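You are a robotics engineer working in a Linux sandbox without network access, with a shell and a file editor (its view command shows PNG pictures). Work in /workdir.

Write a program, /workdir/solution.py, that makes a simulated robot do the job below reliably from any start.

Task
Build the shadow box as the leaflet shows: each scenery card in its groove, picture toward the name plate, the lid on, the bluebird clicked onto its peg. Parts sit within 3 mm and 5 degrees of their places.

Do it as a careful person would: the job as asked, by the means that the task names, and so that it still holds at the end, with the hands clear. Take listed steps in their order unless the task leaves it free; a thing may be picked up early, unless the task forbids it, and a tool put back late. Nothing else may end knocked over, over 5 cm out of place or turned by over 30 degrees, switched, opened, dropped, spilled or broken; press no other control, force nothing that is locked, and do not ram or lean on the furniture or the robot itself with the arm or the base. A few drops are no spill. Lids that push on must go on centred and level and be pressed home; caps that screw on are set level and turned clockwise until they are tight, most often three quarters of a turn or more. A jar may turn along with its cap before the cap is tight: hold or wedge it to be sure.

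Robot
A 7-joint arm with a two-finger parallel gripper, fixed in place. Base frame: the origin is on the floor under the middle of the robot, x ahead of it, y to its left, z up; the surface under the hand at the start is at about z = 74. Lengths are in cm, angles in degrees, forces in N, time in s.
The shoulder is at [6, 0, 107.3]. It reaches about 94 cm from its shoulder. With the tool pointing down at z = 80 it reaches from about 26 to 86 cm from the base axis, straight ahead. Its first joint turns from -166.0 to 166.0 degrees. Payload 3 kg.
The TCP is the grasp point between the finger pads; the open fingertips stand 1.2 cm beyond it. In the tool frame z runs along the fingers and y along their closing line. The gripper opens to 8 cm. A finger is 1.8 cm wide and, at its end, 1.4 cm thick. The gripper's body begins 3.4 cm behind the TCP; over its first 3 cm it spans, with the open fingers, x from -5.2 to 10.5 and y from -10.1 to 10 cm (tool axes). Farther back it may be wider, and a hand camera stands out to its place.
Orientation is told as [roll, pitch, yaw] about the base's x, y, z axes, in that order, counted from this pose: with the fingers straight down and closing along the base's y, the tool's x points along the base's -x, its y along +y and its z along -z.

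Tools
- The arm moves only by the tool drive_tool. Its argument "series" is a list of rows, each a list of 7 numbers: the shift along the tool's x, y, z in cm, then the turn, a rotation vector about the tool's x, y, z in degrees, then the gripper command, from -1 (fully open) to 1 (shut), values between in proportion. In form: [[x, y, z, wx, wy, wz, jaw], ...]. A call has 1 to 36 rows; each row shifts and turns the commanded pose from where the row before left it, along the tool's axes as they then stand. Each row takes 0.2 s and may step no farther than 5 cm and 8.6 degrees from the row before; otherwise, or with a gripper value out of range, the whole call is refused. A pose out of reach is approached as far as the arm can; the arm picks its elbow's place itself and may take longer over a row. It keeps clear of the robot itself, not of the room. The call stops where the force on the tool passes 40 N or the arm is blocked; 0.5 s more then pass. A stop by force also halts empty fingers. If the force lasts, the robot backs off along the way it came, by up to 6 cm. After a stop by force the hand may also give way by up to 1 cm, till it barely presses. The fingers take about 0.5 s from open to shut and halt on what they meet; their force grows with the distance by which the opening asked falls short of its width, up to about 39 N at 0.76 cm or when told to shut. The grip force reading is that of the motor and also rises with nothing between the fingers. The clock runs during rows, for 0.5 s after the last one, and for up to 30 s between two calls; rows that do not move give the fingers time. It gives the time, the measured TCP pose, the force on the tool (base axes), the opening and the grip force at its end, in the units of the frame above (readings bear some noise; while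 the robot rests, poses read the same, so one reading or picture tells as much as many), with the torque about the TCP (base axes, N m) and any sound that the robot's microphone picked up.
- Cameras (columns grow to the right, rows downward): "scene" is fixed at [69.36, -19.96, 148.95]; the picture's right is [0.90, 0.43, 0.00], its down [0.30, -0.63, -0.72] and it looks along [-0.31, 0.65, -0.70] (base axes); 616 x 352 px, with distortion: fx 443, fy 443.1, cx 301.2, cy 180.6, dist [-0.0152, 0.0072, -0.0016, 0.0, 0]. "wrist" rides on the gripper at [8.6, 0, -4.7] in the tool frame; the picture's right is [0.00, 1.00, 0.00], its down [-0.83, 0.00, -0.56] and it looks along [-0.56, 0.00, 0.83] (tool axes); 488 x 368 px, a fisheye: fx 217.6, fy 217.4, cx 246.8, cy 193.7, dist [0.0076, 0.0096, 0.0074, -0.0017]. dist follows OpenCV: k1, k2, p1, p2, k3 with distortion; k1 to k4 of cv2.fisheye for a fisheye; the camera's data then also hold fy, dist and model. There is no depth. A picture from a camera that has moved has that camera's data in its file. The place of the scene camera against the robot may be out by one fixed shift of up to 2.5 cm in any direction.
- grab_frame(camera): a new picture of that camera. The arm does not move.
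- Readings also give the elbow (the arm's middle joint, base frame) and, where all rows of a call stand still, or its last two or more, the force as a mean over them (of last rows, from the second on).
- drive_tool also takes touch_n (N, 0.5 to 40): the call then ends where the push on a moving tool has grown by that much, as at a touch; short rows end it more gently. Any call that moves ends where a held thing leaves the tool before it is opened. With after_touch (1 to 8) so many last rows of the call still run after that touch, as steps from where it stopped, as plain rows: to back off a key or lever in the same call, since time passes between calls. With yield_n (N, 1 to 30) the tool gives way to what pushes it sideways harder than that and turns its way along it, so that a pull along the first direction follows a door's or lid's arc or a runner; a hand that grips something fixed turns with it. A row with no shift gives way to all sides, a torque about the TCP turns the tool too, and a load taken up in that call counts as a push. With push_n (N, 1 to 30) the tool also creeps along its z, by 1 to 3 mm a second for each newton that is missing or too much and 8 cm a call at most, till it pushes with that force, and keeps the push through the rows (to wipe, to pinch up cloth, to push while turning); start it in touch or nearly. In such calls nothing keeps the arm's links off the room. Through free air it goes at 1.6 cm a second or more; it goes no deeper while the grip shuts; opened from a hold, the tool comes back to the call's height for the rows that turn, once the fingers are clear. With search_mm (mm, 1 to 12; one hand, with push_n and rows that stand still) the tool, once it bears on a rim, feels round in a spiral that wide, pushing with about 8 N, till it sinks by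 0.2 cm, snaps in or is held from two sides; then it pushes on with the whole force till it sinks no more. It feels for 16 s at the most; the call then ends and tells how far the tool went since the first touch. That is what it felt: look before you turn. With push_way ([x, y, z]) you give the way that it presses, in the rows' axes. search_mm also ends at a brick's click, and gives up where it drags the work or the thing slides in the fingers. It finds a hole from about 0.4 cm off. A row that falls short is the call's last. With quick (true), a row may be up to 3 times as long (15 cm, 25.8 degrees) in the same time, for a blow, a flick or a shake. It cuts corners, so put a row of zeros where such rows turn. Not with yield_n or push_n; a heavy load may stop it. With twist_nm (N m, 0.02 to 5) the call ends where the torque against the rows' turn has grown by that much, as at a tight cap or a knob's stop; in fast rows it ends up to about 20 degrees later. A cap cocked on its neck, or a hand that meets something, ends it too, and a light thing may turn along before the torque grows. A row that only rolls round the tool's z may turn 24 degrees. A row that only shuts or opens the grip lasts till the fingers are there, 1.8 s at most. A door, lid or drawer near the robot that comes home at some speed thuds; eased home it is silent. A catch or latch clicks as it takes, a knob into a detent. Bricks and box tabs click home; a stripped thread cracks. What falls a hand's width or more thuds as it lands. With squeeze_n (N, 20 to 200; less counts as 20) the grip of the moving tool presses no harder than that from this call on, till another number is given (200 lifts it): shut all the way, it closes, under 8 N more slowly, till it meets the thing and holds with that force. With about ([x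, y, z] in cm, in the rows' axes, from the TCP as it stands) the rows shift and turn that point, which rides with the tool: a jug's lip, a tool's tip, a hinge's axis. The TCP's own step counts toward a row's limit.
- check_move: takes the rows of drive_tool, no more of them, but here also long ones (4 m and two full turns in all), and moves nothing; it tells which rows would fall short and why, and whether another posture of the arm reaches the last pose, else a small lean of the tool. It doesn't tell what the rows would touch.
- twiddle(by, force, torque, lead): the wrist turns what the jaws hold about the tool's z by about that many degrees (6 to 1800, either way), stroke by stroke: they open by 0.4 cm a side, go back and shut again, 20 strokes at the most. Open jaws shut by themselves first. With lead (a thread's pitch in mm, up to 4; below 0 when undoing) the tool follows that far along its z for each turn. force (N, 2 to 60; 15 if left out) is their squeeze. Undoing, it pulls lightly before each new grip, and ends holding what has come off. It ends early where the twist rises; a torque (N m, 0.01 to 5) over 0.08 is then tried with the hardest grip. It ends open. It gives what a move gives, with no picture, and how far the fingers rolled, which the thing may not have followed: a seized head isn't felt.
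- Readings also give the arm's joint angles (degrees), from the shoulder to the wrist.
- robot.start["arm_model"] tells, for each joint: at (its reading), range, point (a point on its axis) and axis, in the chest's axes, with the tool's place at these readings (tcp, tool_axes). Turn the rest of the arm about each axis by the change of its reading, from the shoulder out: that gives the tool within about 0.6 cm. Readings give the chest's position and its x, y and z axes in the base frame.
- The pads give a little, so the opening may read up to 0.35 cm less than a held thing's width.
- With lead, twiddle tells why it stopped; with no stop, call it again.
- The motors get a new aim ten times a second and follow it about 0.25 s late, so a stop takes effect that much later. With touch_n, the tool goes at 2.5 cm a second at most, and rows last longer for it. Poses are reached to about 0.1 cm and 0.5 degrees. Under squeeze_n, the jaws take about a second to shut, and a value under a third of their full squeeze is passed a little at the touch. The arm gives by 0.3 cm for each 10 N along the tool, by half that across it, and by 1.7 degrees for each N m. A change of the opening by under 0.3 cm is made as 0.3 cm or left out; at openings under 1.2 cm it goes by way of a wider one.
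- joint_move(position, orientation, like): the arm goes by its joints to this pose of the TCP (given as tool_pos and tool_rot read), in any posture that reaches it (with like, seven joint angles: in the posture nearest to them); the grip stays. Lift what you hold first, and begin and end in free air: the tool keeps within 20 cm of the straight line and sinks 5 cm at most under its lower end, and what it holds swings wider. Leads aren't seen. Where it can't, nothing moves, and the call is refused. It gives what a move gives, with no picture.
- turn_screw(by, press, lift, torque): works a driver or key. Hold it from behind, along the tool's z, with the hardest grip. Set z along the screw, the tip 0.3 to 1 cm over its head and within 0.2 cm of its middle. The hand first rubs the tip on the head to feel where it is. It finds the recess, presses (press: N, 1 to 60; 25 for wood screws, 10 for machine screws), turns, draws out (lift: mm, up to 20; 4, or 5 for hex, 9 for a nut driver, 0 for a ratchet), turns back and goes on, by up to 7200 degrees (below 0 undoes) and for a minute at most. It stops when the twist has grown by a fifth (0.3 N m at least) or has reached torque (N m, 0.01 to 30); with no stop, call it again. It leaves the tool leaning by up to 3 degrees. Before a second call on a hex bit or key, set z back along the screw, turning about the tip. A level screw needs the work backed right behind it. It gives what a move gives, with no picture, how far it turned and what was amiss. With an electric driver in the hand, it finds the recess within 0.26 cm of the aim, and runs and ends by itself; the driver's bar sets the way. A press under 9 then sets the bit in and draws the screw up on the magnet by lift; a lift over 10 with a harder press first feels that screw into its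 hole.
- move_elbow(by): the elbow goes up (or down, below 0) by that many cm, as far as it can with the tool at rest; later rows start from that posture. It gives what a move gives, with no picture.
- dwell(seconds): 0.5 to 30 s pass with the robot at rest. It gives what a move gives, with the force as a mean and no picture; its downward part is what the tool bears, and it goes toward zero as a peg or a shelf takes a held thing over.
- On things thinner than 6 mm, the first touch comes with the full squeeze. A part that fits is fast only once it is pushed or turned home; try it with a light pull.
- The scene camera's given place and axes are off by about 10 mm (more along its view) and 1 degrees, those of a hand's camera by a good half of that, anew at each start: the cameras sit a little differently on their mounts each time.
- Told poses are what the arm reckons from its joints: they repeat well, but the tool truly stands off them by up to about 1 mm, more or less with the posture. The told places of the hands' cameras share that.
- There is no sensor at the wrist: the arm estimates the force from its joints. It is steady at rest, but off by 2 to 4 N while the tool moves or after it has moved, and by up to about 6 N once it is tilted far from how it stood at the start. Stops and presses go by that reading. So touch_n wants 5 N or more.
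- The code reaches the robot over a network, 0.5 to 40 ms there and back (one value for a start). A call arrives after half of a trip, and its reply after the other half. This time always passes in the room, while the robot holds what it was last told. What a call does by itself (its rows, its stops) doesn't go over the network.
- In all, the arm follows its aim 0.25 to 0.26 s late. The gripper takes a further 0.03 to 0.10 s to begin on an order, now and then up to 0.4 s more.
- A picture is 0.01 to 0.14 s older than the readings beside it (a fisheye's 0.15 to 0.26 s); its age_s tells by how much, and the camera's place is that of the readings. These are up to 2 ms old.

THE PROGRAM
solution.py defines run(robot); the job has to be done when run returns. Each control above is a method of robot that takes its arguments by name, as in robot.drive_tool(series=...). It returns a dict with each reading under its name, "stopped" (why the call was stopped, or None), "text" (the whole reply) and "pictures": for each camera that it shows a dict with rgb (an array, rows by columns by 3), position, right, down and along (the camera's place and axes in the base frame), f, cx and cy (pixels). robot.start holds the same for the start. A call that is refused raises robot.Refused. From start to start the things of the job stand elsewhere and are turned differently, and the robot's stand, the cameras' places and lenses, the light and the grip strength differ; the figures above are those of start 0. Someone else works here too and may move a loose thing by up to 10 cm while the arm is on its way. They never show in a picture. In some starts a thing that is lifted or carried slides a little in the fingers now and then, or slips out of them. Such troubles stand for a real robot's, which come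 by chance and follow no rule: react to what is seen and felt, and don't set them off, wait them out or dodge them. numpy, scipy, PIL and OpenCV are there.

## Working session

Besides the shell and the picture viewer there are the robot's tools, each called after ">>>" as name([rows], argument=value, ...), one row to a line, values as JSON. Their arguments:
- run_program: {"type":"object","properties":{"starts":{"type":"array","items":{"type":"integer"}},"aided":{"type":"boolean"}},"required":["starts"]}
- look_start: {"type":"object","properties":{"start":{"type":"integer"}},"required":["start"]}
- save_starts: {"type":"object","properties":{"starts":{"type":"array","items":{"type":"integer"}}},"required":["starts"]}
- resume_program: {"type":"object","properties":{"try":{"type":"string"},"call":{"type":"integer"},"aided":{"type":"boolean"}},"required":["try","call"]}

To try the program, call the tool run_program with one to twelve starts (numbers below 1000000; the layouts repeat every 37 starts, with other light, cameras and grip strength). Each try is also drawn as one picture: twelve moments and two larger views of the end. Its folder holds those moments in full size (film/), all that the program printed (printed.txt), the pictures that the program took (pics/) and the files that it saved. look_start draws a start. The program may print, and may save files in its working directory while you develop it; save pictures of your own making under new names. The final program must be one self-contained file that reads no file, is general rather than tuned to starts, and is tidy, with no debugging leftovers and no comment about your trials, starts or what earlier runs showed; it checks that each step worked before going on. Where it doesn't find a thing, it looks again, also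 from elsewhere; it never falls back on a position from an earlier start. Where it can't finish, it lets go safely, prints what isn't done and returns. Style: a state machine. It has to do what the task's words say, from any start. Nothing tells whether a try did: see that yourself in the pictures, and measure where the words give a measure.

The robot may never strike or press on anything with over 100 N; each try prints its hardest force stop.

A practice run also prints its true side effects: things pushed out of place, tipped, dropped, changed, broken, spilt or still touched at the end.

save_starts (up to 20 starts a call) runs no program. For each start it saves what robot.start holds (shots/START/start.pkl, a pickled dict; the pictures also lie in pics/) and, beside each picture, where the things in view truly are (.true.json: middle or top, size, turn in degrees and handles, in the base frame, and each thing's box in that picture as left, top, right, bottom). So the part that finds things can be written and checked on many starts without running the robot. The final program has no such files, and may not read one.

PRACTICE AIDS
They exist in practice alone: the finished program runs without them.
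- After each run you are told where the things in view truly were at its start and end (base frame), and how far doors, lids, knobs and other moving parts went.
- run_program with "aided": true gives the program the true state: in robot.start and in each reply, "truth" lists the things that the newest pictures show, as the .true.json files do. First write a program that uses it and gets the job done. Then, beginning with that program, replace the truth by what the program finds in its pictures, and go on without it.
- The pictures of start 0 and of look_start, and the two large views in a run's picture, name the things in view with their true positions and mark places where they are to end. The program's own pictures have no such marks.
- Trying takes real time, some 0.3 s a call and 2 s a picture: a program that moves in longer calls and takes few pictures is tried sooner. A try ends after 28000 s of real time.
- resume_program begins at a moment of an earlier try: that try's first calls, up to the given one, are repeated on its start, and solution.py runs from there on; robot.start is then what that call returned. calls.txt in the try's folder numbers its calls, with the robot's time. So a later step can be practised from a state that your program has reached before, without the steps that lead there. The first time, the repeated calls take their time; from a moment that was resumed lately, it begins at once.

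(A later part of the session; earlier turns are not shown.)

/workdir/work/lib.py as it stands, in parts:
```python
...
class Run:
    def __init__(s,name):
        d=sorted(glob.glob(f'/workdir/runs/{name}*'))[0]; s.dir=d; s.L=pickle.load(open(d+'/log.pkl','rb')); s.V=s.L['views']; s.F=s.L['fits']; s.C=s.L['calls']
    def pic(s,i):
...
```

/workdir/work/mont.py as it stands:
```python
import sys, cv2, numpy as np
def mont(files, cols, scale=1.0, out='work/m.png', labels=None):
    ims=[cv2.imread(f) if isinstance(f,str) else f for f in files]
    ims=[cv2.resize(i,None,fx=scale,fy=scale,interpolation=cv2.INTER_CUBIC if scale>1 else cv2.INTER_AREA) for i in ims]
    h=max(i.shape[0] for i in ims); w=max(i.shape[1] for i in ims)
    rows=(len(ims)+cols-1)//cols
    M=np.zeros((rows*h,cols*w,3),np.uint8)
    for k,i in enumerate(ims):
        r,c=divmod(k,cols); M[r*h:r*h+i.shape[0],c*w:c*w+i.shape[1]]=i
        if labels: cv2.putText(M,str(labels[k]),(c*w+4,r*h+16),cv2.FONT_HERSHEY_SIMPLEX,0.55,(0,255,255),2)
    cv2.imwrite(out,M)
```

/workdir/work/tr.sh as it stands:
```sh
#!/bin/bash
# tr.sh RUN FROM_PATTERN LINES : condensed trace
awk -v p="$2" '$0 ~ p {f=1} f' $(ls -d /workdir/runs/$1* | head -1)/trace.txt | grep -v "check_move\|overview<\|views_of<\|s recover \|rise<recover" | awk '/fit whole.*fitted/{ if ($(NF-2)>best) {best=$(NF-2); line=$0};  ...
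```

>>> run_program(starts=[0,1,4,6,12,13], aided=true)

```text
start 0: the program ran to its end; ended at 512 s after 308 calls; force stops 0; side effects: none; picture: runs/024_start0/film.png
truly, at the start (base frame, cm): shadow box frame middle [41.5, 37.8, 80.7], turned -45.0 degrees; blue scenery card middle [24.1, 69.2, 79.9], turned -45.0 degrees; purple scenery card middle [25.5, 48.0, 79.9], turned -45.0 degrees; teal scenery card middle [14.2, 59.3, 79.9], turned -45.0 degrees; green scenery card middle [35.4, 57.9, 79.9], turned -45.0 degrees; brown scenery card middle [20.4, 42.9, 79.9], turned -45.0 degrees; yellow scenery card middle [19.1, 64.3, 79.9], turned -45.0 degrees; red scenery card middle [30.3, 52.8, 79.9], turned -45.0 degrees; shadow box lid middle [61.1, 25.5, 77.1], turned 26.0 degrees; wooden bluebird middle [44.6, 12.5, 75.8], turned 47.0 degrees; shadow box project board middle [41.0, 37.4, 75.2], turned -45.0 degrees; shadow box leaflet middle [68.1, 54.3, 87.3], turned -35.0 degrees
truly, at the end (base frame, cm): shadow box frame middle [35.9, 32.3, 80.7], turned -45.0 degrees; blue scenery card middle [41.7, 37.9, 81.5], turned -45.0 degrees; purple scenery card middle [40.0, 36.3, 81.5], turned -45.0 degrees; teal scenery card middle [38.3, 34.5, 81.5], turned -45.0 degrees; green scenery card middle [36.6, 32.8, 81.5], turned -45.0 degrees; brown scenery card middle [34.9, 31.3, 81.5], turned -45.0 degrees; yellow scenery card middle [33.1, 29.6, 81.5], turned -45.0 degrees; red scenery card middle [31.5, 27.9, 81.5], turned -45.0 degrees; shadow box lid middle [36.5, 32.9, 88.0], turned -46.0 degrees; wooden bluebird middle [36.5, 32.9, 91.1], turned -46.0 degrees; shadow box project board middle [41.0, 37.4, 75.2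], turned -45.0 degrees
The shadow box is built.
SETBACKS [('check_card', 'blue', 'the card is not in its groove'), ('find_card', 'blue', 'the card is not in sight')] heard [('views_of<close_sighting<search_card', 'thud'), ('seek<peg_bird', 'snap')]
cpu 50 s, calls 308, views 88

start 1: the program ran to its end; ended at 268 s after 148 calls; force stops 0; side effects: none; picture: runs/024_start1/film.png
truly, at the start (base frame, cm): shadow box frame middle [43.7, 54.3, 80.7], turned -135.0 degrees; blue scenery card middle [19.9, 80.0, 79.9], turned -44.0 degrees; purple scenery card middle [21.6, 58.8, 79.9], turned -44.0 degrees; teal scenery card middle [10.1, 69.9, 79.9], turned -44.0 degrees; green scenery card middle [31.4, 68.9, 79.9], turned -44.0 degrees; brown scenery card middle [16.7, 53.7, 79.9], turned -44.0 degrees; yellow scenery card middle [15.0, 75.0, 79.9], turned -44.0 degrees; red scenery card middle [26.4, 63.7, 79.9], turned -44.0 degrees; shadow box lid middle [53.8, 35.3, 77.1], turned -44.0 degrees; wooden bluebird middle [55.3, 11.6, 75.9], turned 137.0 degrees
truly, at the end (base frame, cm): shadow box frame middle [39.0, 58.9, 80.7], turned -135.0 degrees; blue scenery card middle [24.7, 58.4, 80.8], turned 43.0 degrees; purple scenery card middle [20.2, 59.8, 79.9], turned -44.0 degrees; teal scenery card middle [8.8, 71.0, 79.9], turned -44.0 degrees; green scenery card middle [28.4, 71.6, 79.9], turned -44.0 degrees; brown scenery card middle [15.3, 54.7, 79.9], turned -44.0 degrees; yellow scenery card middle [13.7, 76.1, 79.9], turned -44.0 degrees; red scenery card middle [23.4, 66.7, 79.9], turned -44.0 degrees; shadow box lid middle [52.5, 36.4, 77.1], turned -44.0 degrees; wooden bluebird middle [54.0, 12.8,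 75.9], turned 137.0 degrees
Not done: blue, purple, teal, green, brown, yellow, red, lid, bird
SETBACKS [('check_card', 'blue', 'the card is not in its groove'), ('pick_card', 'purple', 'the card is out of reach'), ('pick_card', 'purple', 'the card is out of reach'), ('pick_card', 'purple', 'the card is out of reach'), ('pick_card', 'purple', 'the card is out of reach'), ('pick_card', 'purple', 'the card is out of reach'), ('pick_card', 'purple', 'the card is out of reach'), ('pick_card', 'purple', 'the card is out of reach'), ('pick_card', 'purple', 'the card is out of reach')] heard []
cpu 60 s, calls 148, views 50

start 4: the program ran to its end; ended at 440 s after 270 calls; force stops 0; side effects: none; picture: runs/024_start4/film.png
truly, at the start (base frame, cm): shadow box frame middle [34.4, 48.4, 80.7], turned -44.0 degrees; blue scenery card middle [16.4, 79.4, 79.9], turned -44.0 degrees; purple scenery card middle [18.2, 58.3, 79.9], turned -44.0 degrees; teal scenery card middle [6.7, 69.3, 79.9], turned -44.0 degrees; green scenery card middle [27.9, 68.4, 79.9], turned -44.0 degrees; brown scenery card middle [13.3, 53.1, 79.9], turned -44.0 degrees; yellow scenery card middle [11.5, 74.4, 79.9], turned -44.0 degrees; red scenery card middle [22.9, 63.2, 79.9], turned -44.0 degrees; shadow box lid middle [47.5, 32.6, 77.1], turned 58.0 degrees; wooden bluebird middle [64.0, 17.6, 75.6], turned -4.0 degrees
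truly, at the end (base frame, cm): shadow box frame middle [34.6, 48.4, 80.7], turned -45.0 degrees; blue scenery card middle [40.3, 54.2, 81.5], turned -45.0 degrees; purple scenery card middle [38.7, 52.4, 81.5], turned -45.0 degrees; teal scenery card middle [37.0, 50.7, 81.5], turned -45.0 degrees; green scenery card middle [35.3, 49.0, 81.5], turned -45.0 degrees; brown scenery card middle [33.6, 47.3, 81.5], turned -45.0 degrees; yellow scenery card middle [31.8, 45.6, 81.5], turned -45.0 degrees; red scenery card middle [30.2, 43.9, 81.5], turned -45.0 degrees; shadow box lid middle [35.2, 49.0, 88.0], turned -45.0 degrees; wooden bluebird middle [35.2, 49.0, 91.1], turned -45.0 degrees; shadow box project board middle [34.0, 48.0, 75.2], turned -44.0 degrees; shadow box leaflet middle [54.8, 71.3, 87.3], turned -55.0 degrees
The shadow box is built.
SETBACKS [('set_down_bird', 'bird', 'stopped in row 9: the held thing left the tool; the commanded pose is ')] heard [('set_down_bird', 'thud'), ('press<press_bird', 'snap')]
cpu 21 s, calls 270, views 72

start 6: the program ran to its end; ended at 573 s after 326 calls; force stops 0; side effects: none; picture: runs/024_start6/film.png
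truly, at the start (base frame, cm): shadow box frame middle [59.3, -3.7, 80.7], turned -77.0 degrees; blue scenery card middle [75.3, 31.7, 79.9], turned -92.0 degrees; purple scenery card middle [60.9, 16.0, 79.9], turned -92.0 degrees; teal scenery card middle [61.3, 32.0, 79.9], turned -92.0 degrees; green scenery card middle [74.9, 15.7, 79.9], turned -92.0 degrees; brown scenery card middle [53.7, 16.2, 79.9], turned -91.0 degrees; yellow scenery card middle [68.3, 31.8, 79.9], turned -92.0 degrees; red scenery card middle [67.6, 15.8, 79.9], turned -92.0 degrees; shadow box lid middle [60.1, -24.5, 77.1], turned 93.0 degrees; wooden bluebird middle [53.6, -37.9, 75.9], turned 16.0 degrees; shadow box project board middle [63.9, -2.6, 75.2], turned -92.0 degrees
truly, at the end (base frame, cm): shadow box frame middle [59.3, -3.6, 80.7], turned -77.0 degrees; blue scenery card middle [67.2, -1.8, 81.5], turned -77.0 degrees; purple scenery card middle [64.9, -2.5, 81.5], turned -77.0 degrees; teal scenery card middle [62.6, -2.9, 81.5], turned -77.0 degrees; green scenery card middle [60.2, -3.4, 81.5], turned -77.0 degrees; brown scenery card middle [57.9, -3.9, 81.5], turned -77.0 degrees; yellow scenery card middle [55.5, -4.6, 81.5], turned -77.0 degrees; red scenery card middle [53.2, -5.0, 81.5], turned -77.0 degrees; shadow box lid middle [60.3, -3.4, 88.0], turned 103.0 degrees; wooden bluebird middle [60.3, -3.4, 91.1], turned -77.0 degrees; shadow box project board middle [63.9, -2.6, 75.2], turned -92.0 degrees
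The shadow box is built.
SETBACKS [('pinch_bird', 'bird', 'stopped in row 7: the arm was blocked (forearm on something outside); '), ('pinch_bird', 'bird', 'stopped in row 7: the arm was blocked (forearm on something outside); '), ('pinch_bird', 'bird', 'stopped in row 7: the arm was blocked; the commanded pose is now the m'), ('pinch_bird', 'bird', 'stopped in row 5: the arm was blocked (forearm on something outside); '), ('pinch_bird', 'bird', 'stopped in row 3: the arm was blocked; the commanded pose is now the m')] heard [('press<press_bird', 'snap')]
cpu 35 s, calls 326, views 96

start 12: the program ran to its end; ended at 459 s after 255 calls; force stops 0; side effects: none; picture: runs/024_start12/film.png
truly, at the start (base frame, cm): shadow box frame middle [53.7, 27.8, 80.7], turned 51.0 degrees; blue scenery card middle [31.1, 69.8, 79.9], turned -45.0 degrees; purple scenery card middle [32.5, 48.5, 79.9], turned -45.0 degrees; teal scenery card middle [21.2, 59.9, 79.9], turned -45.0 degrees; green scenery card middle [42.4, 58.5, 79.9], turned -45.0 degrees; brown scenery card middle [27.4, 43.5, 79.9], turned -45.0 degrees; yellow scenery card middle [26.1, 64.8, 79.9], turned -45.0 degrees; red scenery card middle [37.3, 53.4, 79.9], turned -45.0 degrees; shadow box lid middle [78.9, 9.2, 77.1], turned 169.0 degrees; wooden bluebird middle [53.6, 9.3, 75.5], turned -115.0 degrees; shadow box project board middle [48.0, 38.0, 75.2], turned -45.0 degrees
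truly, at the end (base frame, cm): shadow box frame middle [54.0, 27.6, 80.7], turned 52.0 degrees; blue scenery card middle [47.7, 32.6, 81.5], turned 52.0 degrees; purple scenery card middle [49.6, 31.2, 81.5], turned 52.0 degrees; teal scenery card middle [51.5, 29.7, 81.5], turned 52.0 degrees; green scenery card middle [53.4, 28.2, 81.5], turned 52.0 degrees; brown scenery card middle [55.2, 26.6, 81.5], turned 52.0 degrees; yellow scenery card middle [57.2, 25.3, 81.5], turned 52.0 degrees; red scenery card middle [59.0, 23.6, 81.5], turned 52.0 degrees; shadow box lid middle [53.4, 28.1, 88.0], turned -128.0 degrees; wooden bluebird middle [53.4, 28.1, 91.1], turned 52.0 degrees; shadow box project board middle [48.1, 38.0, 75.2], turned -45.0 degrees; shadow box leaflet middle [63.4, 64.0, 87.3], turned -40.0 degrees
The shadow box is built.
SETBACKS [('peg_bird', 'bird', 'stopped in row 5: the held thing left the tool; the commanded pose is ')] heard [('seek<peg_bird', 'snap')]
cpu 22 s, calls 255, views 72

start 13: the program ran to its end; ended at 521 s after 297 calls; force stops 0; side effects: none; picture: runs/024_start13/film.png
truly, at the start (base frame, cm): shadow box frame middle [46.1, 56.0, 80.7], turned -56.0 degrees; blue scenery card middle [26.0, 84.4, 79.9], turned -45.0 degrees; purple scenery card middle [27.6, 63.2, 79.9], turned -45.0 degrees; teal scenery card middle [16.2, 74.4, 79.9], turned -45.0 degrees; green scenery card middle [37.4, 73.2, 79.9], turned -45.0 degrees; brown scenery card middle [22.5, 58.1, 79.9], turned -45.0 degrees; yellow scenery card middle [21.1, 79.4, 79.9], turned -45.0 degrees; red scenery card middle [32.3, 68.0, 79.9], turned -45.0 degrees; shadow box lid middle [54.6, 33.2, 77.1], turned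 -148.0 degrees; wooden bluebird middle [74.1, 29.1, 75.9], turned 50.0 degrees; shadow box project board middle [43.2, 52.7, 75.2], turned -45.0 degrees
truly, at the end (base frame, cm): shadow box frame middle [46.1, 56.0, 80.7], turned -55.0 degrees; blue scenery card middle [52.8, 60.7, 81.5], turned -55.0 degrees; purple scenery card middle [50.8, 59.2, 81.5], turned -55.0 degrees; teal scenery card middle [48.9, 57.8, 81.5], turned -55.0 degrees; green scenery card middle [46.9, 56.5, 81.5], turned -55.0 degrees; brown scenery card middle [44.9, 55.2, 81.5], turned -55.0 degrees; yellow scenery card middle [42.9, 53.9, 81.5], turned -55.0 degrees; red scenery card middle [41.0, 52.4, 81.5], turned -55.0 degrees; shadow box lid middle [46.8, 56.4, 88.0], turned 125.0 degrees; wooden bluebird middle [46.8, 56.4, 91.1], turned -56.0 degrees; shadow box project board middle [43.2, 52.7, 75.2], turned -45.0 degrees; shadow box leaflet middle [62.7, 80.6, 87.3], turned -51.0 degrees
The shadow box is built.
SETBACKS [('peg_bird', 'bird', 'stopped in row 7: the held thing left the tool; the commanded pose is ')] heard [('peg_bird', 'thud'), ('seek<peg_bird', 'snap')]
cpu 25 s, calls 297, views 76
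```

```bash
cd /workdir; work/tr.sh 024_start1/ "pick_card blue" 75
```

```text
awk: fatal: cannot open file `/workdir/runs/024_start1/calls.txt/trace.txt' for reading: Not a directory
```

View /workdir/runs/024_start1/film.png

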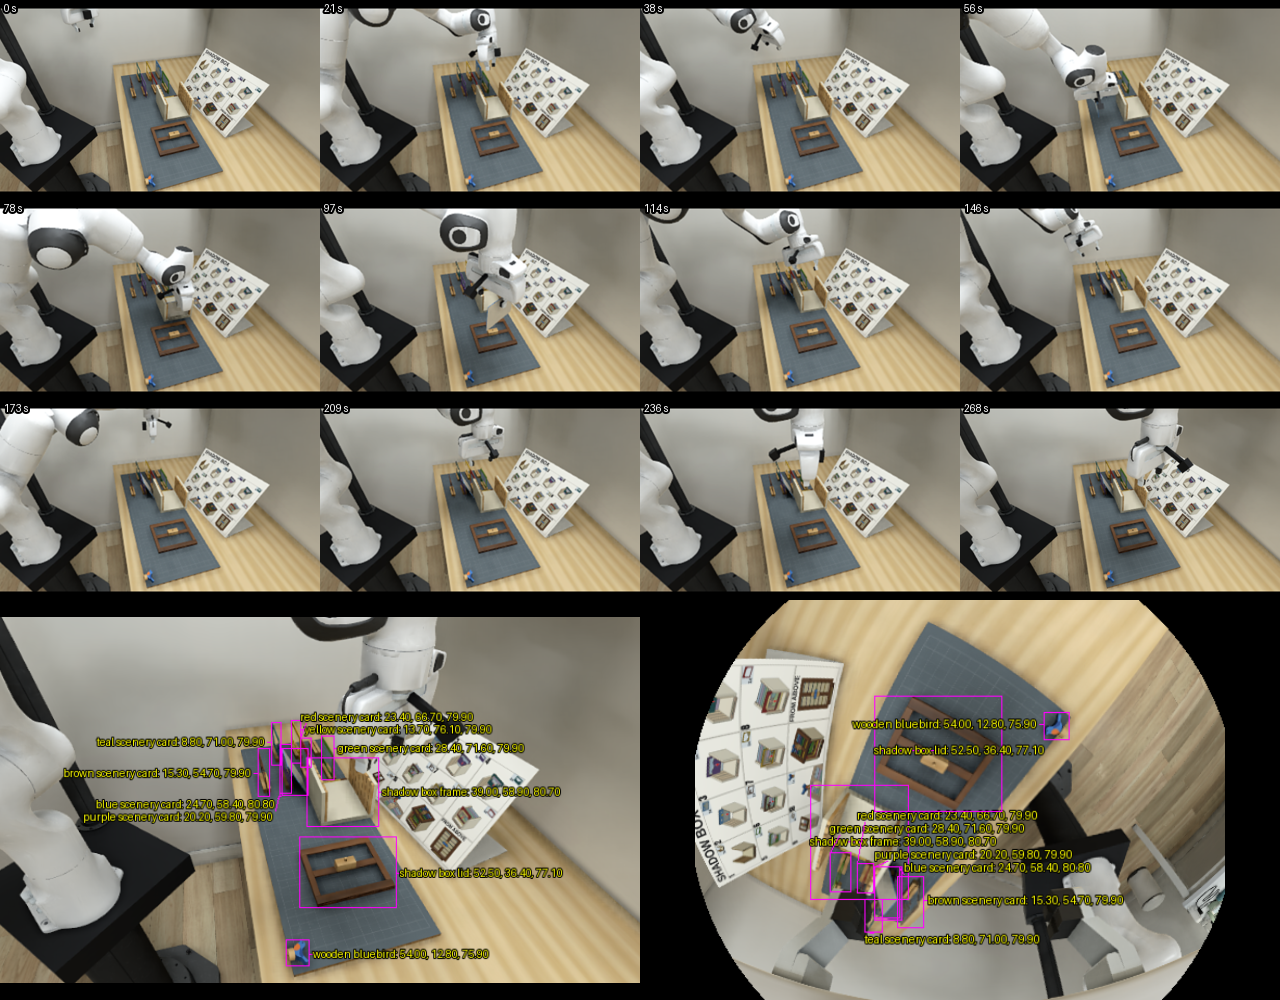

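```bash
cd /workdir; sed -i 's#\$(ls -d /workdir/runs/\$1\* | head -1)#/workdir/runs/$1#' work/tr.sh; sed -i "s#d=sorted(glob.glob(f'/workdir/runs/{name}\*'))\[0\]#d=sorted(glob.glob(f'/workdir/runs/{name}')+glob.glob(f'/workdir/runs/{name}_*'))[0]#" work/lib.py; work/tr.sh 024_start1 "pick_card blue" 70
```

```text
== [1] pick_card blue @20
#22 42s pick_card 11r  p[18.18, 72.66, 92.68] r[-0.1, -12.2, 135.6] F[-0.7, 0.3, 0.8] w7.99 q7 -41.0  
#24 44s pick_card 4r  p[20.95, 75.44, 91.68] r[-0.2, -12.0, 136.2] F[0.0, -0.6, -0.3] w7.99 q7 -45.2  
  fit blue v[10, 11] pick_card at [19.89 79.99 74.94] yaw -44.14 lean 0.02 moved [ 0.11  0.    0.03  0.02 -0.   -0.18] score 0.89 n 424
#26 46s take<pick_card 6r  p[22.77, 77.2, 87.56] r[-0.2, -12.0, 136.3] F[1.0, 0.2, 0.8] w2.41 q7 -48.2  
#27 47s feel<take<pick_card 6r {t: 8.0} p[22.73, 77.22, 84.73] r[-0.2, -12.0, 136.3] F[0.4, 0.6, 1.6] w2.41 q7 -48.4  
#28 49s grip<shut_on<take 5r {sq: 200} p[22.73, 77.23, 84.74] r[-0.2, -12.0, 136.3] F[0.3, 0.6, 1.6] w0.15 q7 -48.4  
#29 51s pick_card 7r  p[22.75, 77.19, 86.89] r[-0.2, -11.9, 136.3] F[-0.1, 0.4, -0.4] w0.15 q7 -48.3  
== [2] slot_card blue @29
== [3] regrip_card blue @29
#31 56s regrip_card 21r  p[32.09, 37.51, 87.64] r[0.4, -12.3, 135.8] F[0.0, 1.2, 1.4] w0.15 q7 -73.0  
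#32 59s feel<regrip_card 15r {t: 8.0} p[32.08, 37.57, 84.73] r[0.4, -12.2, 135.7] F[-0.1, -0.7, 1.3] w0.15 q7 -70.2 TOUCH@12
#33 60s feel<regrip_card 6r {t: 8.0} p[32.11, 37.6, 84.72] r[0.4, -12.2, 135.7] F[-0.7, -0.7, 2.5] w0.15 q7 -70.2 TOUCH@3
#34 61s grip<let_go<regrip_card 5r {sq: 200} p[32.07, 37.55, 84.72] r[0.0, -12.0, 135.8] F[-0.9, 0.8, -0.1] w1.26 q7 -70.1  
#35 63s regrip_card 7r  p[29.29, 40.28, 83.0] r[0.0, -0.1, 135.7] F[1.0, -0.8, 0.6] w1.26 q7 -50.5  
#36 65s grip<shut_on<regrip_card 5r {sq: 200} p[29.29, 40.28, 83.03] r[0.0, 0.0, 135.7] F[1.0, -0.9, 1.7] w0.11 q7 -50.4  
== [4] slot_card blue @36
#37 69s slot_card 18r  p[52.1, 51.45, 97.49] r[0.0, 0.0, 44.9] F[0.4, -0.1, 0.3] w0.11 q7 17.4  
  fit FRAME v[12] fit_frame<track_frame<slot_card at [44.34 53.74 74.89] yaw -135.31 lean 0.02 moved [-0.    0.   -0.01  0.    0.01 -0.01] score 0.82 n 1490
  fit held v[12] fit_held_card<fit_held_card<slot_card at [52.13 51.57 89.36] yaw -135.36 lean 0.25 moved [-0.   -0.05  0.   -0.28 -0.   -0.23] score 0.72 n 231
   HELD [-0.14 -0.05  0.   -0.28 -0.   -0.23] 0.72
#39 71s slot_card 5r  p[49.24, 48.44, 96.6] r[0.0, 0.0, 44.9] F[0.5, 1.9, 0.7] w0.11 q7 17.5  
  fit FRAME v[13] fit_frame<track_frame<slot_card at [44.33 53.73 74.9 ] yaw -135.37 lean 0.01 moved [-0.    0.   -0.    0.01  0.   -0.01] score 0.86 n 1167
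#41 74s feel<slot_card 13r {t: 10} p[49.25, 48.39, 93.4] r[0.0, 0.0, 44.9] F[0.4, 0.5, 0.9] w0.11 q7 18.7  
#42 78s feel<slot_card 18r {t: 10} p[49.25, 48.39, 84.63] r[0.0, 0.0, 44.9] F[0.5, 0.2, 0.8] w0.15 q7 22.5  
#43 84s grip<let_go<slot_card 5r {sq: 200} p[49.25, 48.4, 84.63] r[0.0, 0.0, 44.9] F[0.3, 0.5, 0.4] w0.15 q7 22.5  
#44 87s rise<slot_card 8r  p[49.21, 48.37, 92.64] r[0.0, 0.0, 44.9] F[-0.3, 1.0, -1.5] w0.15 q7 19.0  
== [5] check_card blue @44
#45 88s check_card 4r  p[45.5, 52.31, 92.78] r[-1.4, 0.1, 45.0] F[9.0, -8.0, 4.2] w0.18 q7 24.7  
  fit blue v[14] check_card at [49.4  48.64 76.6 ] yaw -135.33 lean 0.10 moved [-0.03 -0.02  0.15  0.1  -0.03  0.04] score 0.10 n 138
#47 89s check_card 3r  p[45.89, 51.74, 92.51] r[1.4, -0.2, 45.0] F[-0.8, 3.6, 2.3] w0.18 q7 23.0  
  fit blue v[15] check_card at [49.38 48.58 76.18] yaw -135.30 lean 0.04 moved [ 0.03  0.01 -0.27 -0.04 -0.    0.07] score 0.25 n 134
#49 90s check_card 3r  p[44.08, 53.51, 92.73] r[-1.2, 0.4, 45.0] F[8.5, -6.7, 3.4] w0.18 q7 26.7  
  fit blue v[16] check_card at [49.41 48.62 76.54] yaw -135.42 lean 0.01 moved [-0.02 -0.    0.09  0.01 -0.01 -0.04] score 0.17 n 137
!! SETBACK check_card blue the card is not in its groove
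blue: the card is not in its groove
== [6] recover blue @50
  fit BOARD v[17, 18, 19] fitted<track_board<recover at [36.02 49.71 74.89] yaw -43.93 lean 0.11 moved [-1.76 -0.09 -0.02  0.09  0.06  0.03] score 0.87 n 1250
== [7] find_card blue @59
  fit whole blue v[20, 21, 22] fit_loose_card<sight_card<close_sighting at [48.96 48.51 76.17] yaw -134.54 lean 1.55 moved [ 0.37 -0.23 -0.29 -1.42  0.61  0.85] score 0.23 n 626
  fit whole blue v[20, 21, 22] fit_loose_card<sight_card<close_sighting at [49.05 48.51 75.83] yaw -132.68 lean 1.60 moved [-0.06  0.06 -0.33  0.64  0.77  1.87] score 0.25 n 627
  fit whole blue v[20, 21, 22] fit_loose_card<sight_card<close_sighting at [44.12 52.48 76.48] yaw -134.60 lean 1.56 moved [ 0.97  0.23  0.11 -1.27  0.91  0.74] score 0.29 n 457
  fit whole blue v[20, 21, 22] fit_loose_card<sight_card<close_sighting at [44.3  52.71 76.46] yaw -131.56 lean 0.54 moved [-0.29 -0.03 -0.03  0.7  -0.94  3.02] score 0.31 n 443
  fit whole blue v[20, 21, 22] fit_loose_card<sight_card<close_sighting at [44.65 51.56 74.73] yaw -136.81 lean 45.27 moved [-0.17 -0.91 -0.3  -8.14 -0.12 -3.13] score 0.37 n 437
  fit whole blue v[20, 21, 22] fit_loose_card<sight_card<close_sighting at [44.71 51.59 74.91] yaw -136.64 lean 42.61 moved [-0.08  0.13  0.11 -2.95  1.62 -1.31] score 0.39 n 476
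  fit whole blue v[20, 21, 22] fit_loose_card<sight_card<close_sighting at [44.66 51.58 74.68] yaw -137.04 lean 48.31 moved [-0.28 -0.99 -0.22 -5.68  2.71 -6.94] score 0.41 n 461
  fit whole blue v[20, 21, 22] fit_loose_card<sight_card<close_sighting at [44.62 51.84 74.23] yaw -138.67 lean 44.73 moved [-0.1  -0.49 -0.15 -3.77  0.75 -3.11] score 0.34 n 384
  fit whole blue v[20, 21, 22] fit_loose_card<sight_card<close_sighting at [44.65 51.57 74.68] yaw -137.01 lean 48.72 moved [-0.4  -1.15 -0.36 -7.01  2.54 -7.46] score 0.41 n 460
  fit whole blue v[20, 21, 22] fit_loose_card<sight_card<close_sighting at [44.61 51.89 74.1 ] yaw -139.31 lean 44.79 moved [-0.13 -0.62 -0.2  -4.28  1.37 -4.71] score 0.38 n 390
  fit whole blue v[20, 21, 22] fit_loose_card<sight_card<close_sighting at [44.66 51.58 74.68] yaw -137.12 lean 48.69 moved [-0.4  -1.11 -0.32 -7.33  2.45 -7.16] score 0.40 n 459
  fit whole blue v[20, 21, 22] fit_loose_card<sight_card<close_sighting at [44.6  51.93 74.07] yaw -140.00 lean 45.44 moved [-0.13 -0.67 -0.2  -3.65  1.51 -5.7 ] score 0.41 n 423
  fit whole blue v[20, 21, 22] fit_loose_card<sight_card<close_sighting at [44.8  51.53 75.49] yaw -135.38 lean 59.06 moved [-0.41 -0.35 -0.04  3.48  1.98 -5.56] score 0.44 n 448
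  fit whole blue v[20, 21, 22] fit_loose_card<sight_card<close_sighting at [44.81 51.53 75.61] yaw -135.44 lean 61.83 moved [-0.02  0.1   0.05  2.76  0.24 -0.52] score 0.46 n 441
  fit whole blue v[20, 21, 22] fit_loose_card<sight_card<close_sighting at [44.65 51.51 74.77] yaw -136.26 lean 48.73 moved [-0.26 -1.14 -0.31 -7.04  0.52 -4.84] score 0.40 n 465
  fit whole blue v[20, 21, 22] fit_loose_card<sight_card<close_sighting at [44.65 51.58 74.63] yaw -136.93 lean 45.13 moved [-0.04 -0.15 -0.06 -3.69  0.56 -1.57] score 0.39 n 452
  fit whole blue v[20, 21, 22] fit_loose_card<sight_card<close_sighting at [44.66 51.58 74.67] yaw -137.15 lean 48.69 moved [-0.23 -1.03 -0.23 -6.12  2.45 -7.01] score 0.40 n 461
  fit whole blue v[20, 21, 22] fit_loose_card<sight_card<close_sighting at [44.63 51.62 74.56] yaw -137.30 lean 45.26 moved [ 0.02 -0.12 -0.04 -3.42 -0.31  0.11] score 0.41 n 463
  fit whole blue v[20, 21, 22] fit_loose_card<sight_card<close_sighting at [44.66 51.66 74.56] yaw -137.76 lean 48.44 moved [-0.26 -1.07 -0.22 -5.84  1.98 -7.85] score 0.41 n 454
  fit whole blue v[20, 21, 22] fit_loose_card<sight_card<close_sighting at [44.64 51.62 74.57] yaw -137.44 lean 45.14 moved [ 0.04  0.02  0.   -3.26 -0.53  1.02] score 0.39 n 456
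  fit whole blue v[23, 24, 25] fit_loose_card<sight_card<search_card at [49.8  49.39 75.56] yaw -134.06 lean 8.72 moved [-0.84 -0.27 -0.89 -1.29  8.62  1.4 ] score 0.27 n 462
  fit whole blue v[23, 24, 25] fit_loose_card<sight_card<search_card at [50.3  49.98 75.19] yaw -133.99 lean 17.17 moved [-0.7  -0.04 -0.49 -0.3   8.47  0.27] score 0.26 n 386
  fit whole blue v[23, 24, 25] fit_loose_card<sight_card<search_card at [27.13 58.98 77.71] yaw -54.21 lean 39.09 moved [-1.19 -0.05 -0.1   2.12  8.43 -0.21] score 0.45 n 669
  fit whole blue v[23, 24, 25] fit_loose_card<sight_card<search_card at [27.1  59.03 77.68] yaw -54.21 lean 39.12 moved [-0.06 -0.01 -0.01  0.09  0.09 -0.05] score 0.44 n 669
  fit whole blue v[23, 24, 25] fit_loose_card<sight_card<search_card at [27.19 58.97 77.61] yaw -54.70 lean 39.37 moved [-0.15 -0.02 -0.02  3.14  4.8  -1.12] score 0.44 n 658
  fit whole blue v[23, 24, 25] fit_loose_card<sight_card<search_card at [27.11 59.02 77.67] yaw -54.26 lean 39.18 moved [-0.07  0.02  0.09  0.23  0.71  0.01] score 0.45 n 666
  fit whole blue v[23, 24, 25] fit_loose_card<sight_card<search_card at [28.02 54.8  80.76] yaw -136.54 lean 89.59 moved [-0.32  0.15 -0.08  1.97 -0.43 -1.35] score 0.75 n 649
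  fit whole blue v[23, 24, 25] fit_loose_card<sight_card<search_card at [28.03 54.8  80.76] yaw -136.52 lean 89.58 moved [-0.01  0.    0.    0.01  0.01  0.  ] score 0.74 n 649
  fit whole blue v[23, 24, 25] fit_loose_card<sight_card<search_card at [28.02 54.8  80.76] yaw -136.51 lean 89.58 moved [-0.5   0.13 -0.02  2.04  0.54 -1.23] score 0.75 n 649
  fit whole blue v[23, 24, 25] fit_loose_card<sight_card<search_card at [28.03 54.8  80.76] yaw -136.52 lean 89.58 moved [-0.   -0.   -0.   -0.01 -0.    0.01] score 0.75 n 649
  fit whole blue v[23, 24, 25] fit_loose_card<sight_card<search_card at [27.14 59.12 77.33] yaw -53.69 lean 37.83 moved [-0.26  0.19  0.03  4.34  3.62 -0.05] score 0.39 n 656
```

```bash
cd /workdir; work/tr.sh 024_start0 "slot_card blue" 60
```

```text
== [2] slot_card blue @29
#30 54s slot_card 16r  p[44.38, 46.32, 97.7] r[0.0, 0.2, 135.0] F[-1.5, 0.0, 0.2] w0.13 q7 -79.3  
  fit FRAME v[12] fit_frame<track_frame<slot_card at [42.06 38.38 74.9 ] yaw -45.03 lean 0.02 moved [ 0.   -0.   -0.   -0.01 -0.01 -0.  ] score 0.80 n 1480
  fit held v[12] fit_held_card<fit_held_card<slot_card at [44.33 46.28 89.64] yaw -45.17 lean 0.35 moved [ 0.   -0.03  0.   -0.34  0.   -0.14] score 0.66 n 248
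   HELD [-0.1  -0.03  0.   -0.34  0.   -0.14] 0.66
#32 55s slot_card 5r  p[47.22, 43.41, 96.46] r[-0.6, 0.0, 135.0] F[-1.4, 0.0, -1.4] w0.13 q7 -83.6  
  fit FRAME v[13] fit_frame<track_frame<slot_card at [42.06 38.38 74.92] yaw -45.03 lean 0.02 moved [ 0.   -0.   -0.   -0.01 -0.01 -0.  ] score 0.87 n 1164
#34 58s feel<slot_card 13r {t: 10} p[47.2, 43.38, 94.4] r[-0.5, 0.2, 134.8] F[-0.9, 1.4, -0.8] w0.13 q7 -82.5 TOUCH@12
#35 60s feel<slot_card 4r {t: 10} p[47.26, 43.32, 93.52] r[-0.6, 0.2, 135.3] F[-0.9, 1.2, 0.1] w0.13 q7 -82.7  
#36 64s feel<slot_card 18r {t: 10} p[47.07, 43.4, 84.7] r[-0.6, -0.3, 135.3] F[-1.7, 0.3, 0.1] w0.13 q7 -79.6  
#37 70s grip<let_go<slot_card 5r {sq: 200} p[47.07, 43.41, 84.69] r[-0.5, -0.3, 135.5] F[-1.4, 0.1, -0.1] w0.17 q7 -79.8  
#38 72s rise<slot_card 8r  p[47.02, 43.33, 92.69] r[-0.6, -0.3, 135.3] F[-0.6, 0.1, -1.8] w0.17 q7 -82.5  
== [3] check_card blue @38
#39 74s check_card 4r  p[42.87, 39.2, 92.75] r[-1.3, -0.3, 135.3] F[2.8, 4.1, 1.2] w0.17 q7 -84.6  
  fit blue v[14] check_card at [47.13 43.5  76.87] yaw -45.15 lean 0.03 moved [-0.04  0.    0.39 -0.02  0.02 -0.12] score 0.46 n 142
#41 75s check_card 3r  p[44.1, 40.34, 92.63] r[0.6, -0.1, 135.4] F[-2.6, -2.6, 0.1] w0.19 q7 -83.6  
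  fit blue v[15] check_card at [47.17 43.47 76.56] yaw -45.10 lean 0.08 moved [ 0.01  0.01  0.09 -0.08  0.03 -0.08] score 0.08 n 138
#43 76s check_card 4r  p[41.42, 37.81, 92.66] r[-1.7, -0.4, 135.4] F[1.1, 1.9, -1.3] w0.19 q7 -85.7  
  fit blue v[16] check_card at [47.15 43.47 76.8 ] yaw -45.10 lean 0.06 moved [-0.    0.    0.33 -0.03  0.05 -0.08] score 0.24 n 140
!! SETBACK check_card blue the card is not in its groove
blue: the card is not in its groove
== [4] recover blue @44
  fit BOARD v[17, 18, 19] fitted<track_board<recover at [41.02 37.35 74.84] yaw -45.07 lean 0.10 moved [ 0.01  0.02 -0.   -0.02  0.09 -0.06] score 0.82 n 1117
== [5] find_card blue @53
  fit whole blue v[20, 21, 22] fit_loose_card<sight_card<close_sighting at [46.83 43.98 77.38] yaw 136.31 lean 4.45 moved [ 0.59 -0.13  0.91 -3.64 -2.57  1.26] score 0.25 n 624
  fit whole blue v[20, 21, 22] fit_loose_card<sight_card<close_sighting at [46.82 43.98 77.39] yaw 135.72 lean 3.92 moved [ 0.01  0.    0.01  0.02  1.07 -0.52] score 0.25 n 625
  fit whole blue v[20, 21, 22] fit_loose_card<sight_card<close_sighting at [41.62 38.57 76.79] yaw 133.75 lean 8.57 moved [ 0.41 -0.43  0.28 -3.11  7.99 -0.92] score 0.31 n 358
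  fit whole blue v[20, 21, 22] fit_loose_card<sight_card<close_sighting at [43.33 38.18 76.96] yaw -46.90 lean 15.32 moved [ 1.47  0.96 -0.09  4.8  -5.12 -0.13] score 0.37 n 377
  fit whole blue v[20, 21, 22] fit_loose_card<sight_card<close_sighting at [34.65 37.36 78.13] yaw 44.94 lean 93.95 moved [-0.22  0.27  0.67  7.41  0.63 -1.35] score 0.49 n 418
  fit whole blue v[20, 21, 22] fit_loose_card<sight_card<close_sighting at [41.7  30.3  77.42] yaw -135.06 lean 85.90 moved [-0.   -0.02 -0.   -0.15  0.   -0.01] score 0.48 n 418
  fit whole blue v[20, 21, 22] fit_loose_card<sight_card<close_sighting at [34.65 37.36 78.13] yaw 44.95 lean 94.01 moved [-0.18  0.05  0.62  4.22  0.29  0.06] score 0.49 n 418
  fit whole blue v[20, 21, 22] fit_loose_card<sight_card<close_sighting at [41.7  30.3  77.42] yaw -135.06 lean 85.91 moved [ 0.   -0.01 -0.   -0.08 -0.   -0.01] score 0.48 n 418
  fit whole blue v[20, 21, 22] fit_loose_card<sight_card<close_sighting at [25.89 50.11 80.22] yaw -8.19 lean 64.87 moved [ 0.43  0.27  0.72  1.85 -7.11  0.33] score 0.78 n 485
  fit whole blue v[20, 21, 22] fit_loose_card<sight_card<close_sighting at [25.9  50.11 80.22] yaw -8.24 lean 64.83 moved [ 0.    0.    0.   -0.01 -0.04 -0.  ] score 0.77 n 485
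  fit whole blue v[20, 21, 22] fit_loose_card<sight_card<close_sighting at [25.9  50.1  80.23] yaw -8.18 lean 64.87 moved [ 0.99 -0.16 -0.39  2.17 -6.35  1.69] score 0.77 n 485
  fit whole blue v[20, 21, 22] fit_loose_card<sight_card<close_sighting at [25.9  50.11 80.22] yaw -8.22 lean 64.84 moved [ 0.   -0.   -0.01 -0.01 -0.03  0.  ] score 0.78 n 485
  fit whole blue v[20, 21, 22] fit_loose_card<sight_card<close_sighting at [25.9  50.1  80.23] yaw -8.19 lean 64.87 moved [ 0.56 -0.27 -0.38  0.76 -4.48  0.48] score 0.77 n 485
  fit whole blue v[20, 21, 22] fit_loose_card<sight_card<close_sighting at [25.9  50.1  80.23] yaw -8.22 lean 64.85 moved [ 0.   -0.   -0.   -0.   -0.03 -0.01] score 0.77 n 485
  fit whole blue v[20, 21, 22] fit_loose_card<sight_card<close_sighting at [30.74 46.07 79.79] yaw -50.88 lean 37.02 moved [-0.6  -0.68  0.39 -4.11 -1.17 -2.31] score 0.50 n 529
  fit whole blue v[20, 21, 22] fit_loose_card<sight_card<close_sighting at [29.94 46.47 79.07] yaw -51.96 lean 36.51 moved [-1.06 -0.44 -0.06 -0.56  0.21 -1.14] score 0.51 n 534
  fit whole blue v[20, 21, 22] fit_loose_card<sight_card<close_sighting at [31.81 45.45 81.11] yaw -52.34 lean 43.12 moved [ 0.38  0.14  0.75  0.21  5.14 -0.39] score 0.43 n 485
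  fit whole blue v[20, 21, 22] fit_loose_card<sight_card<close_sighting at [31.75 45.4  81.14] yaw -52.39 lean 42.57 moved [ 0.02 -0.06  0.05 -0.69  0.2  -0.15] score 0.45 n 486
  fit whole blue v[20, 21, 22] fit_loose_card<sight_card<close_sighting at [32.82 42.76 78.41] yaw -165.59 lean 97.50 moved [ -0.13   0.15  -0.86  -1.14 -16.36  -9.11] score 0.41 n 386
  fit whole blue v[20, 21, 22] fit_loose_card<sight_card<close_sighting at [26.3  51.02 75.47] yaw 0.74 lean 77.04 moved [ 1.51 -0.34 -0.81  2.03 -6.34  1.51] score 0.47 n 360
  fit whole blue v[23, 24, 25] fit_loose_card<sight_card<close_sighting at [48.36 43.54 75.67] yaw 134.92 lean 4.16 moved [-0.8  -0.9  -0.8  -1.24  3.97 -0.01] score 0.24 n 589
  fit whole blue v[23, 24, 25] fit_loose_card<sight_card<close_sighting at [48.85 43.2  75.56] yaw 132.85 lean 9.49 moved [-0.58 -0.1  -0.15  0.    5.45 -1.92] score 0.25 n 576
  fit whole blue v[23, 24, 25] fit_loose_card<sight_card<close_sighting at [29.9  52.66 74.95] yaw -44.12 lean 3.28 moved [-0.19 -0.56  0.11 -2.85  1.61  0.99] score 0.43 n 578
  fit whole blue v[23, 24, 25] fit_loose_card<sight_card<close_sighting at [29.19 53.25 75.21] yaw 136.93 lean 4.06 moved [ 0.93  0.07  0.23  0.87 -0.02  1.05] score 0.43 n 551
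  fit whole blue v[23, 24, 25] fit_loose_card<sight_card<close_sighting at [25.95 47.42 76.3 ] yaw -45.68 lean 4.23 moved [ 0.73 -0.05  1.47  4.22  0.15 -0.61] score 0.33 n 566
  fit whole blue v[23, 24, 25] fit_loose_card<sight_card<close_sighting at [26.56 46.59 77.27] yaw 133.08 lean 8.26 moved [-1.01  0.07  0.98 -0.93  6.66 -0.7 ] score 0.31 n 612
  fit whole blue v[23, 24, 25] fit_loose_card<sight_card<close_sighting at [42.21 39.59 75.74] yaw -48.14 lean 86.89 moved [ 0.33 -1.29 -0.26 -5.89 -2.18  5.35] score 0.60 n 205
  fit whole blue v[23, 24, 25] fit_loose_card<sight_card<close_sighting at [42.3  39.38 75.51] yaw -46.55 lean 88.77 moved [ 0.17 -0.26  0.06  2.17  1.64 -1.89] score 0.74 n 69
  fit whole blue v[23, 24, 25] fit_loose_card<sight_card<close_sighting at [42.2  39.58 75.78] yaw -48.10 lean 87.20 moved [ 0.46 -1.27 -0.4  -5.19 -2.62  5.58] score 0.60 n 186
  fit whole blue v[23, 24, 25] fit_loose_card<sight_card<close_sighting at [42.27 39.36 75.54] yaw -46.37 lean 89.19 moved [ 0.17 -0.28  0.07  2.29  1.77 -1.82] score 0.75 n 68
  fit whole blue v[23, 24, 25] fit_loose_card<sight_card<close_sighting at [28.01 50.15 73.22] yaw -38.32 lean 15.57 moved [-0.94  0.12 -0.13  1.62  9.61 -0.19] score 0.32 n 387
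  fit whole blue v[23, 24, 25] fit_loose_card<sight_card<close_sighting at [27.7  50.63 73.1 ] yaw -35.96 lean 20.15 moved [-0.51  0.14 -0.24  0.65  6.26  0.87] score 0.42 n 378
  fit whole blue v[23, 24, 25] fit_loose_card<sight_card<close_sighting at [26.53 50.41 78.38] yaw 9.53 lean 78.58 moved [ 1.15  0.06  0.59  0.22 -9.91  2.56] score 0.44 n 509
  fit whole blue v[23, 24, 25] fit_loose_card<sight_card<close_sighting at [26.66 50.09 78.94] yaw 1.69 lean 74.12 moved [-0.49  0.08  0.43 -0.51 -4.58  0.91] score 0.45 n 524
  fit whole blue v[23, 24, 25] fit_loose_card<sight_card<close_sighting at [29.75 47.91 73.24] yaw 132.28 lean 13.86 moved [ 0.58  0.26 -0.37  0.99 -1.02 -0.39] score 0.29 n 480
  fit whole blue v[23, 24, 25] fit_loose_card<sight_card<close_sighting at [29.27 48.04 75.02] yaw -49.12 lean 16.67 moved [-0.14  0.07  1.84  4.24  1.48 -1.76] score 0.33 n 468
```

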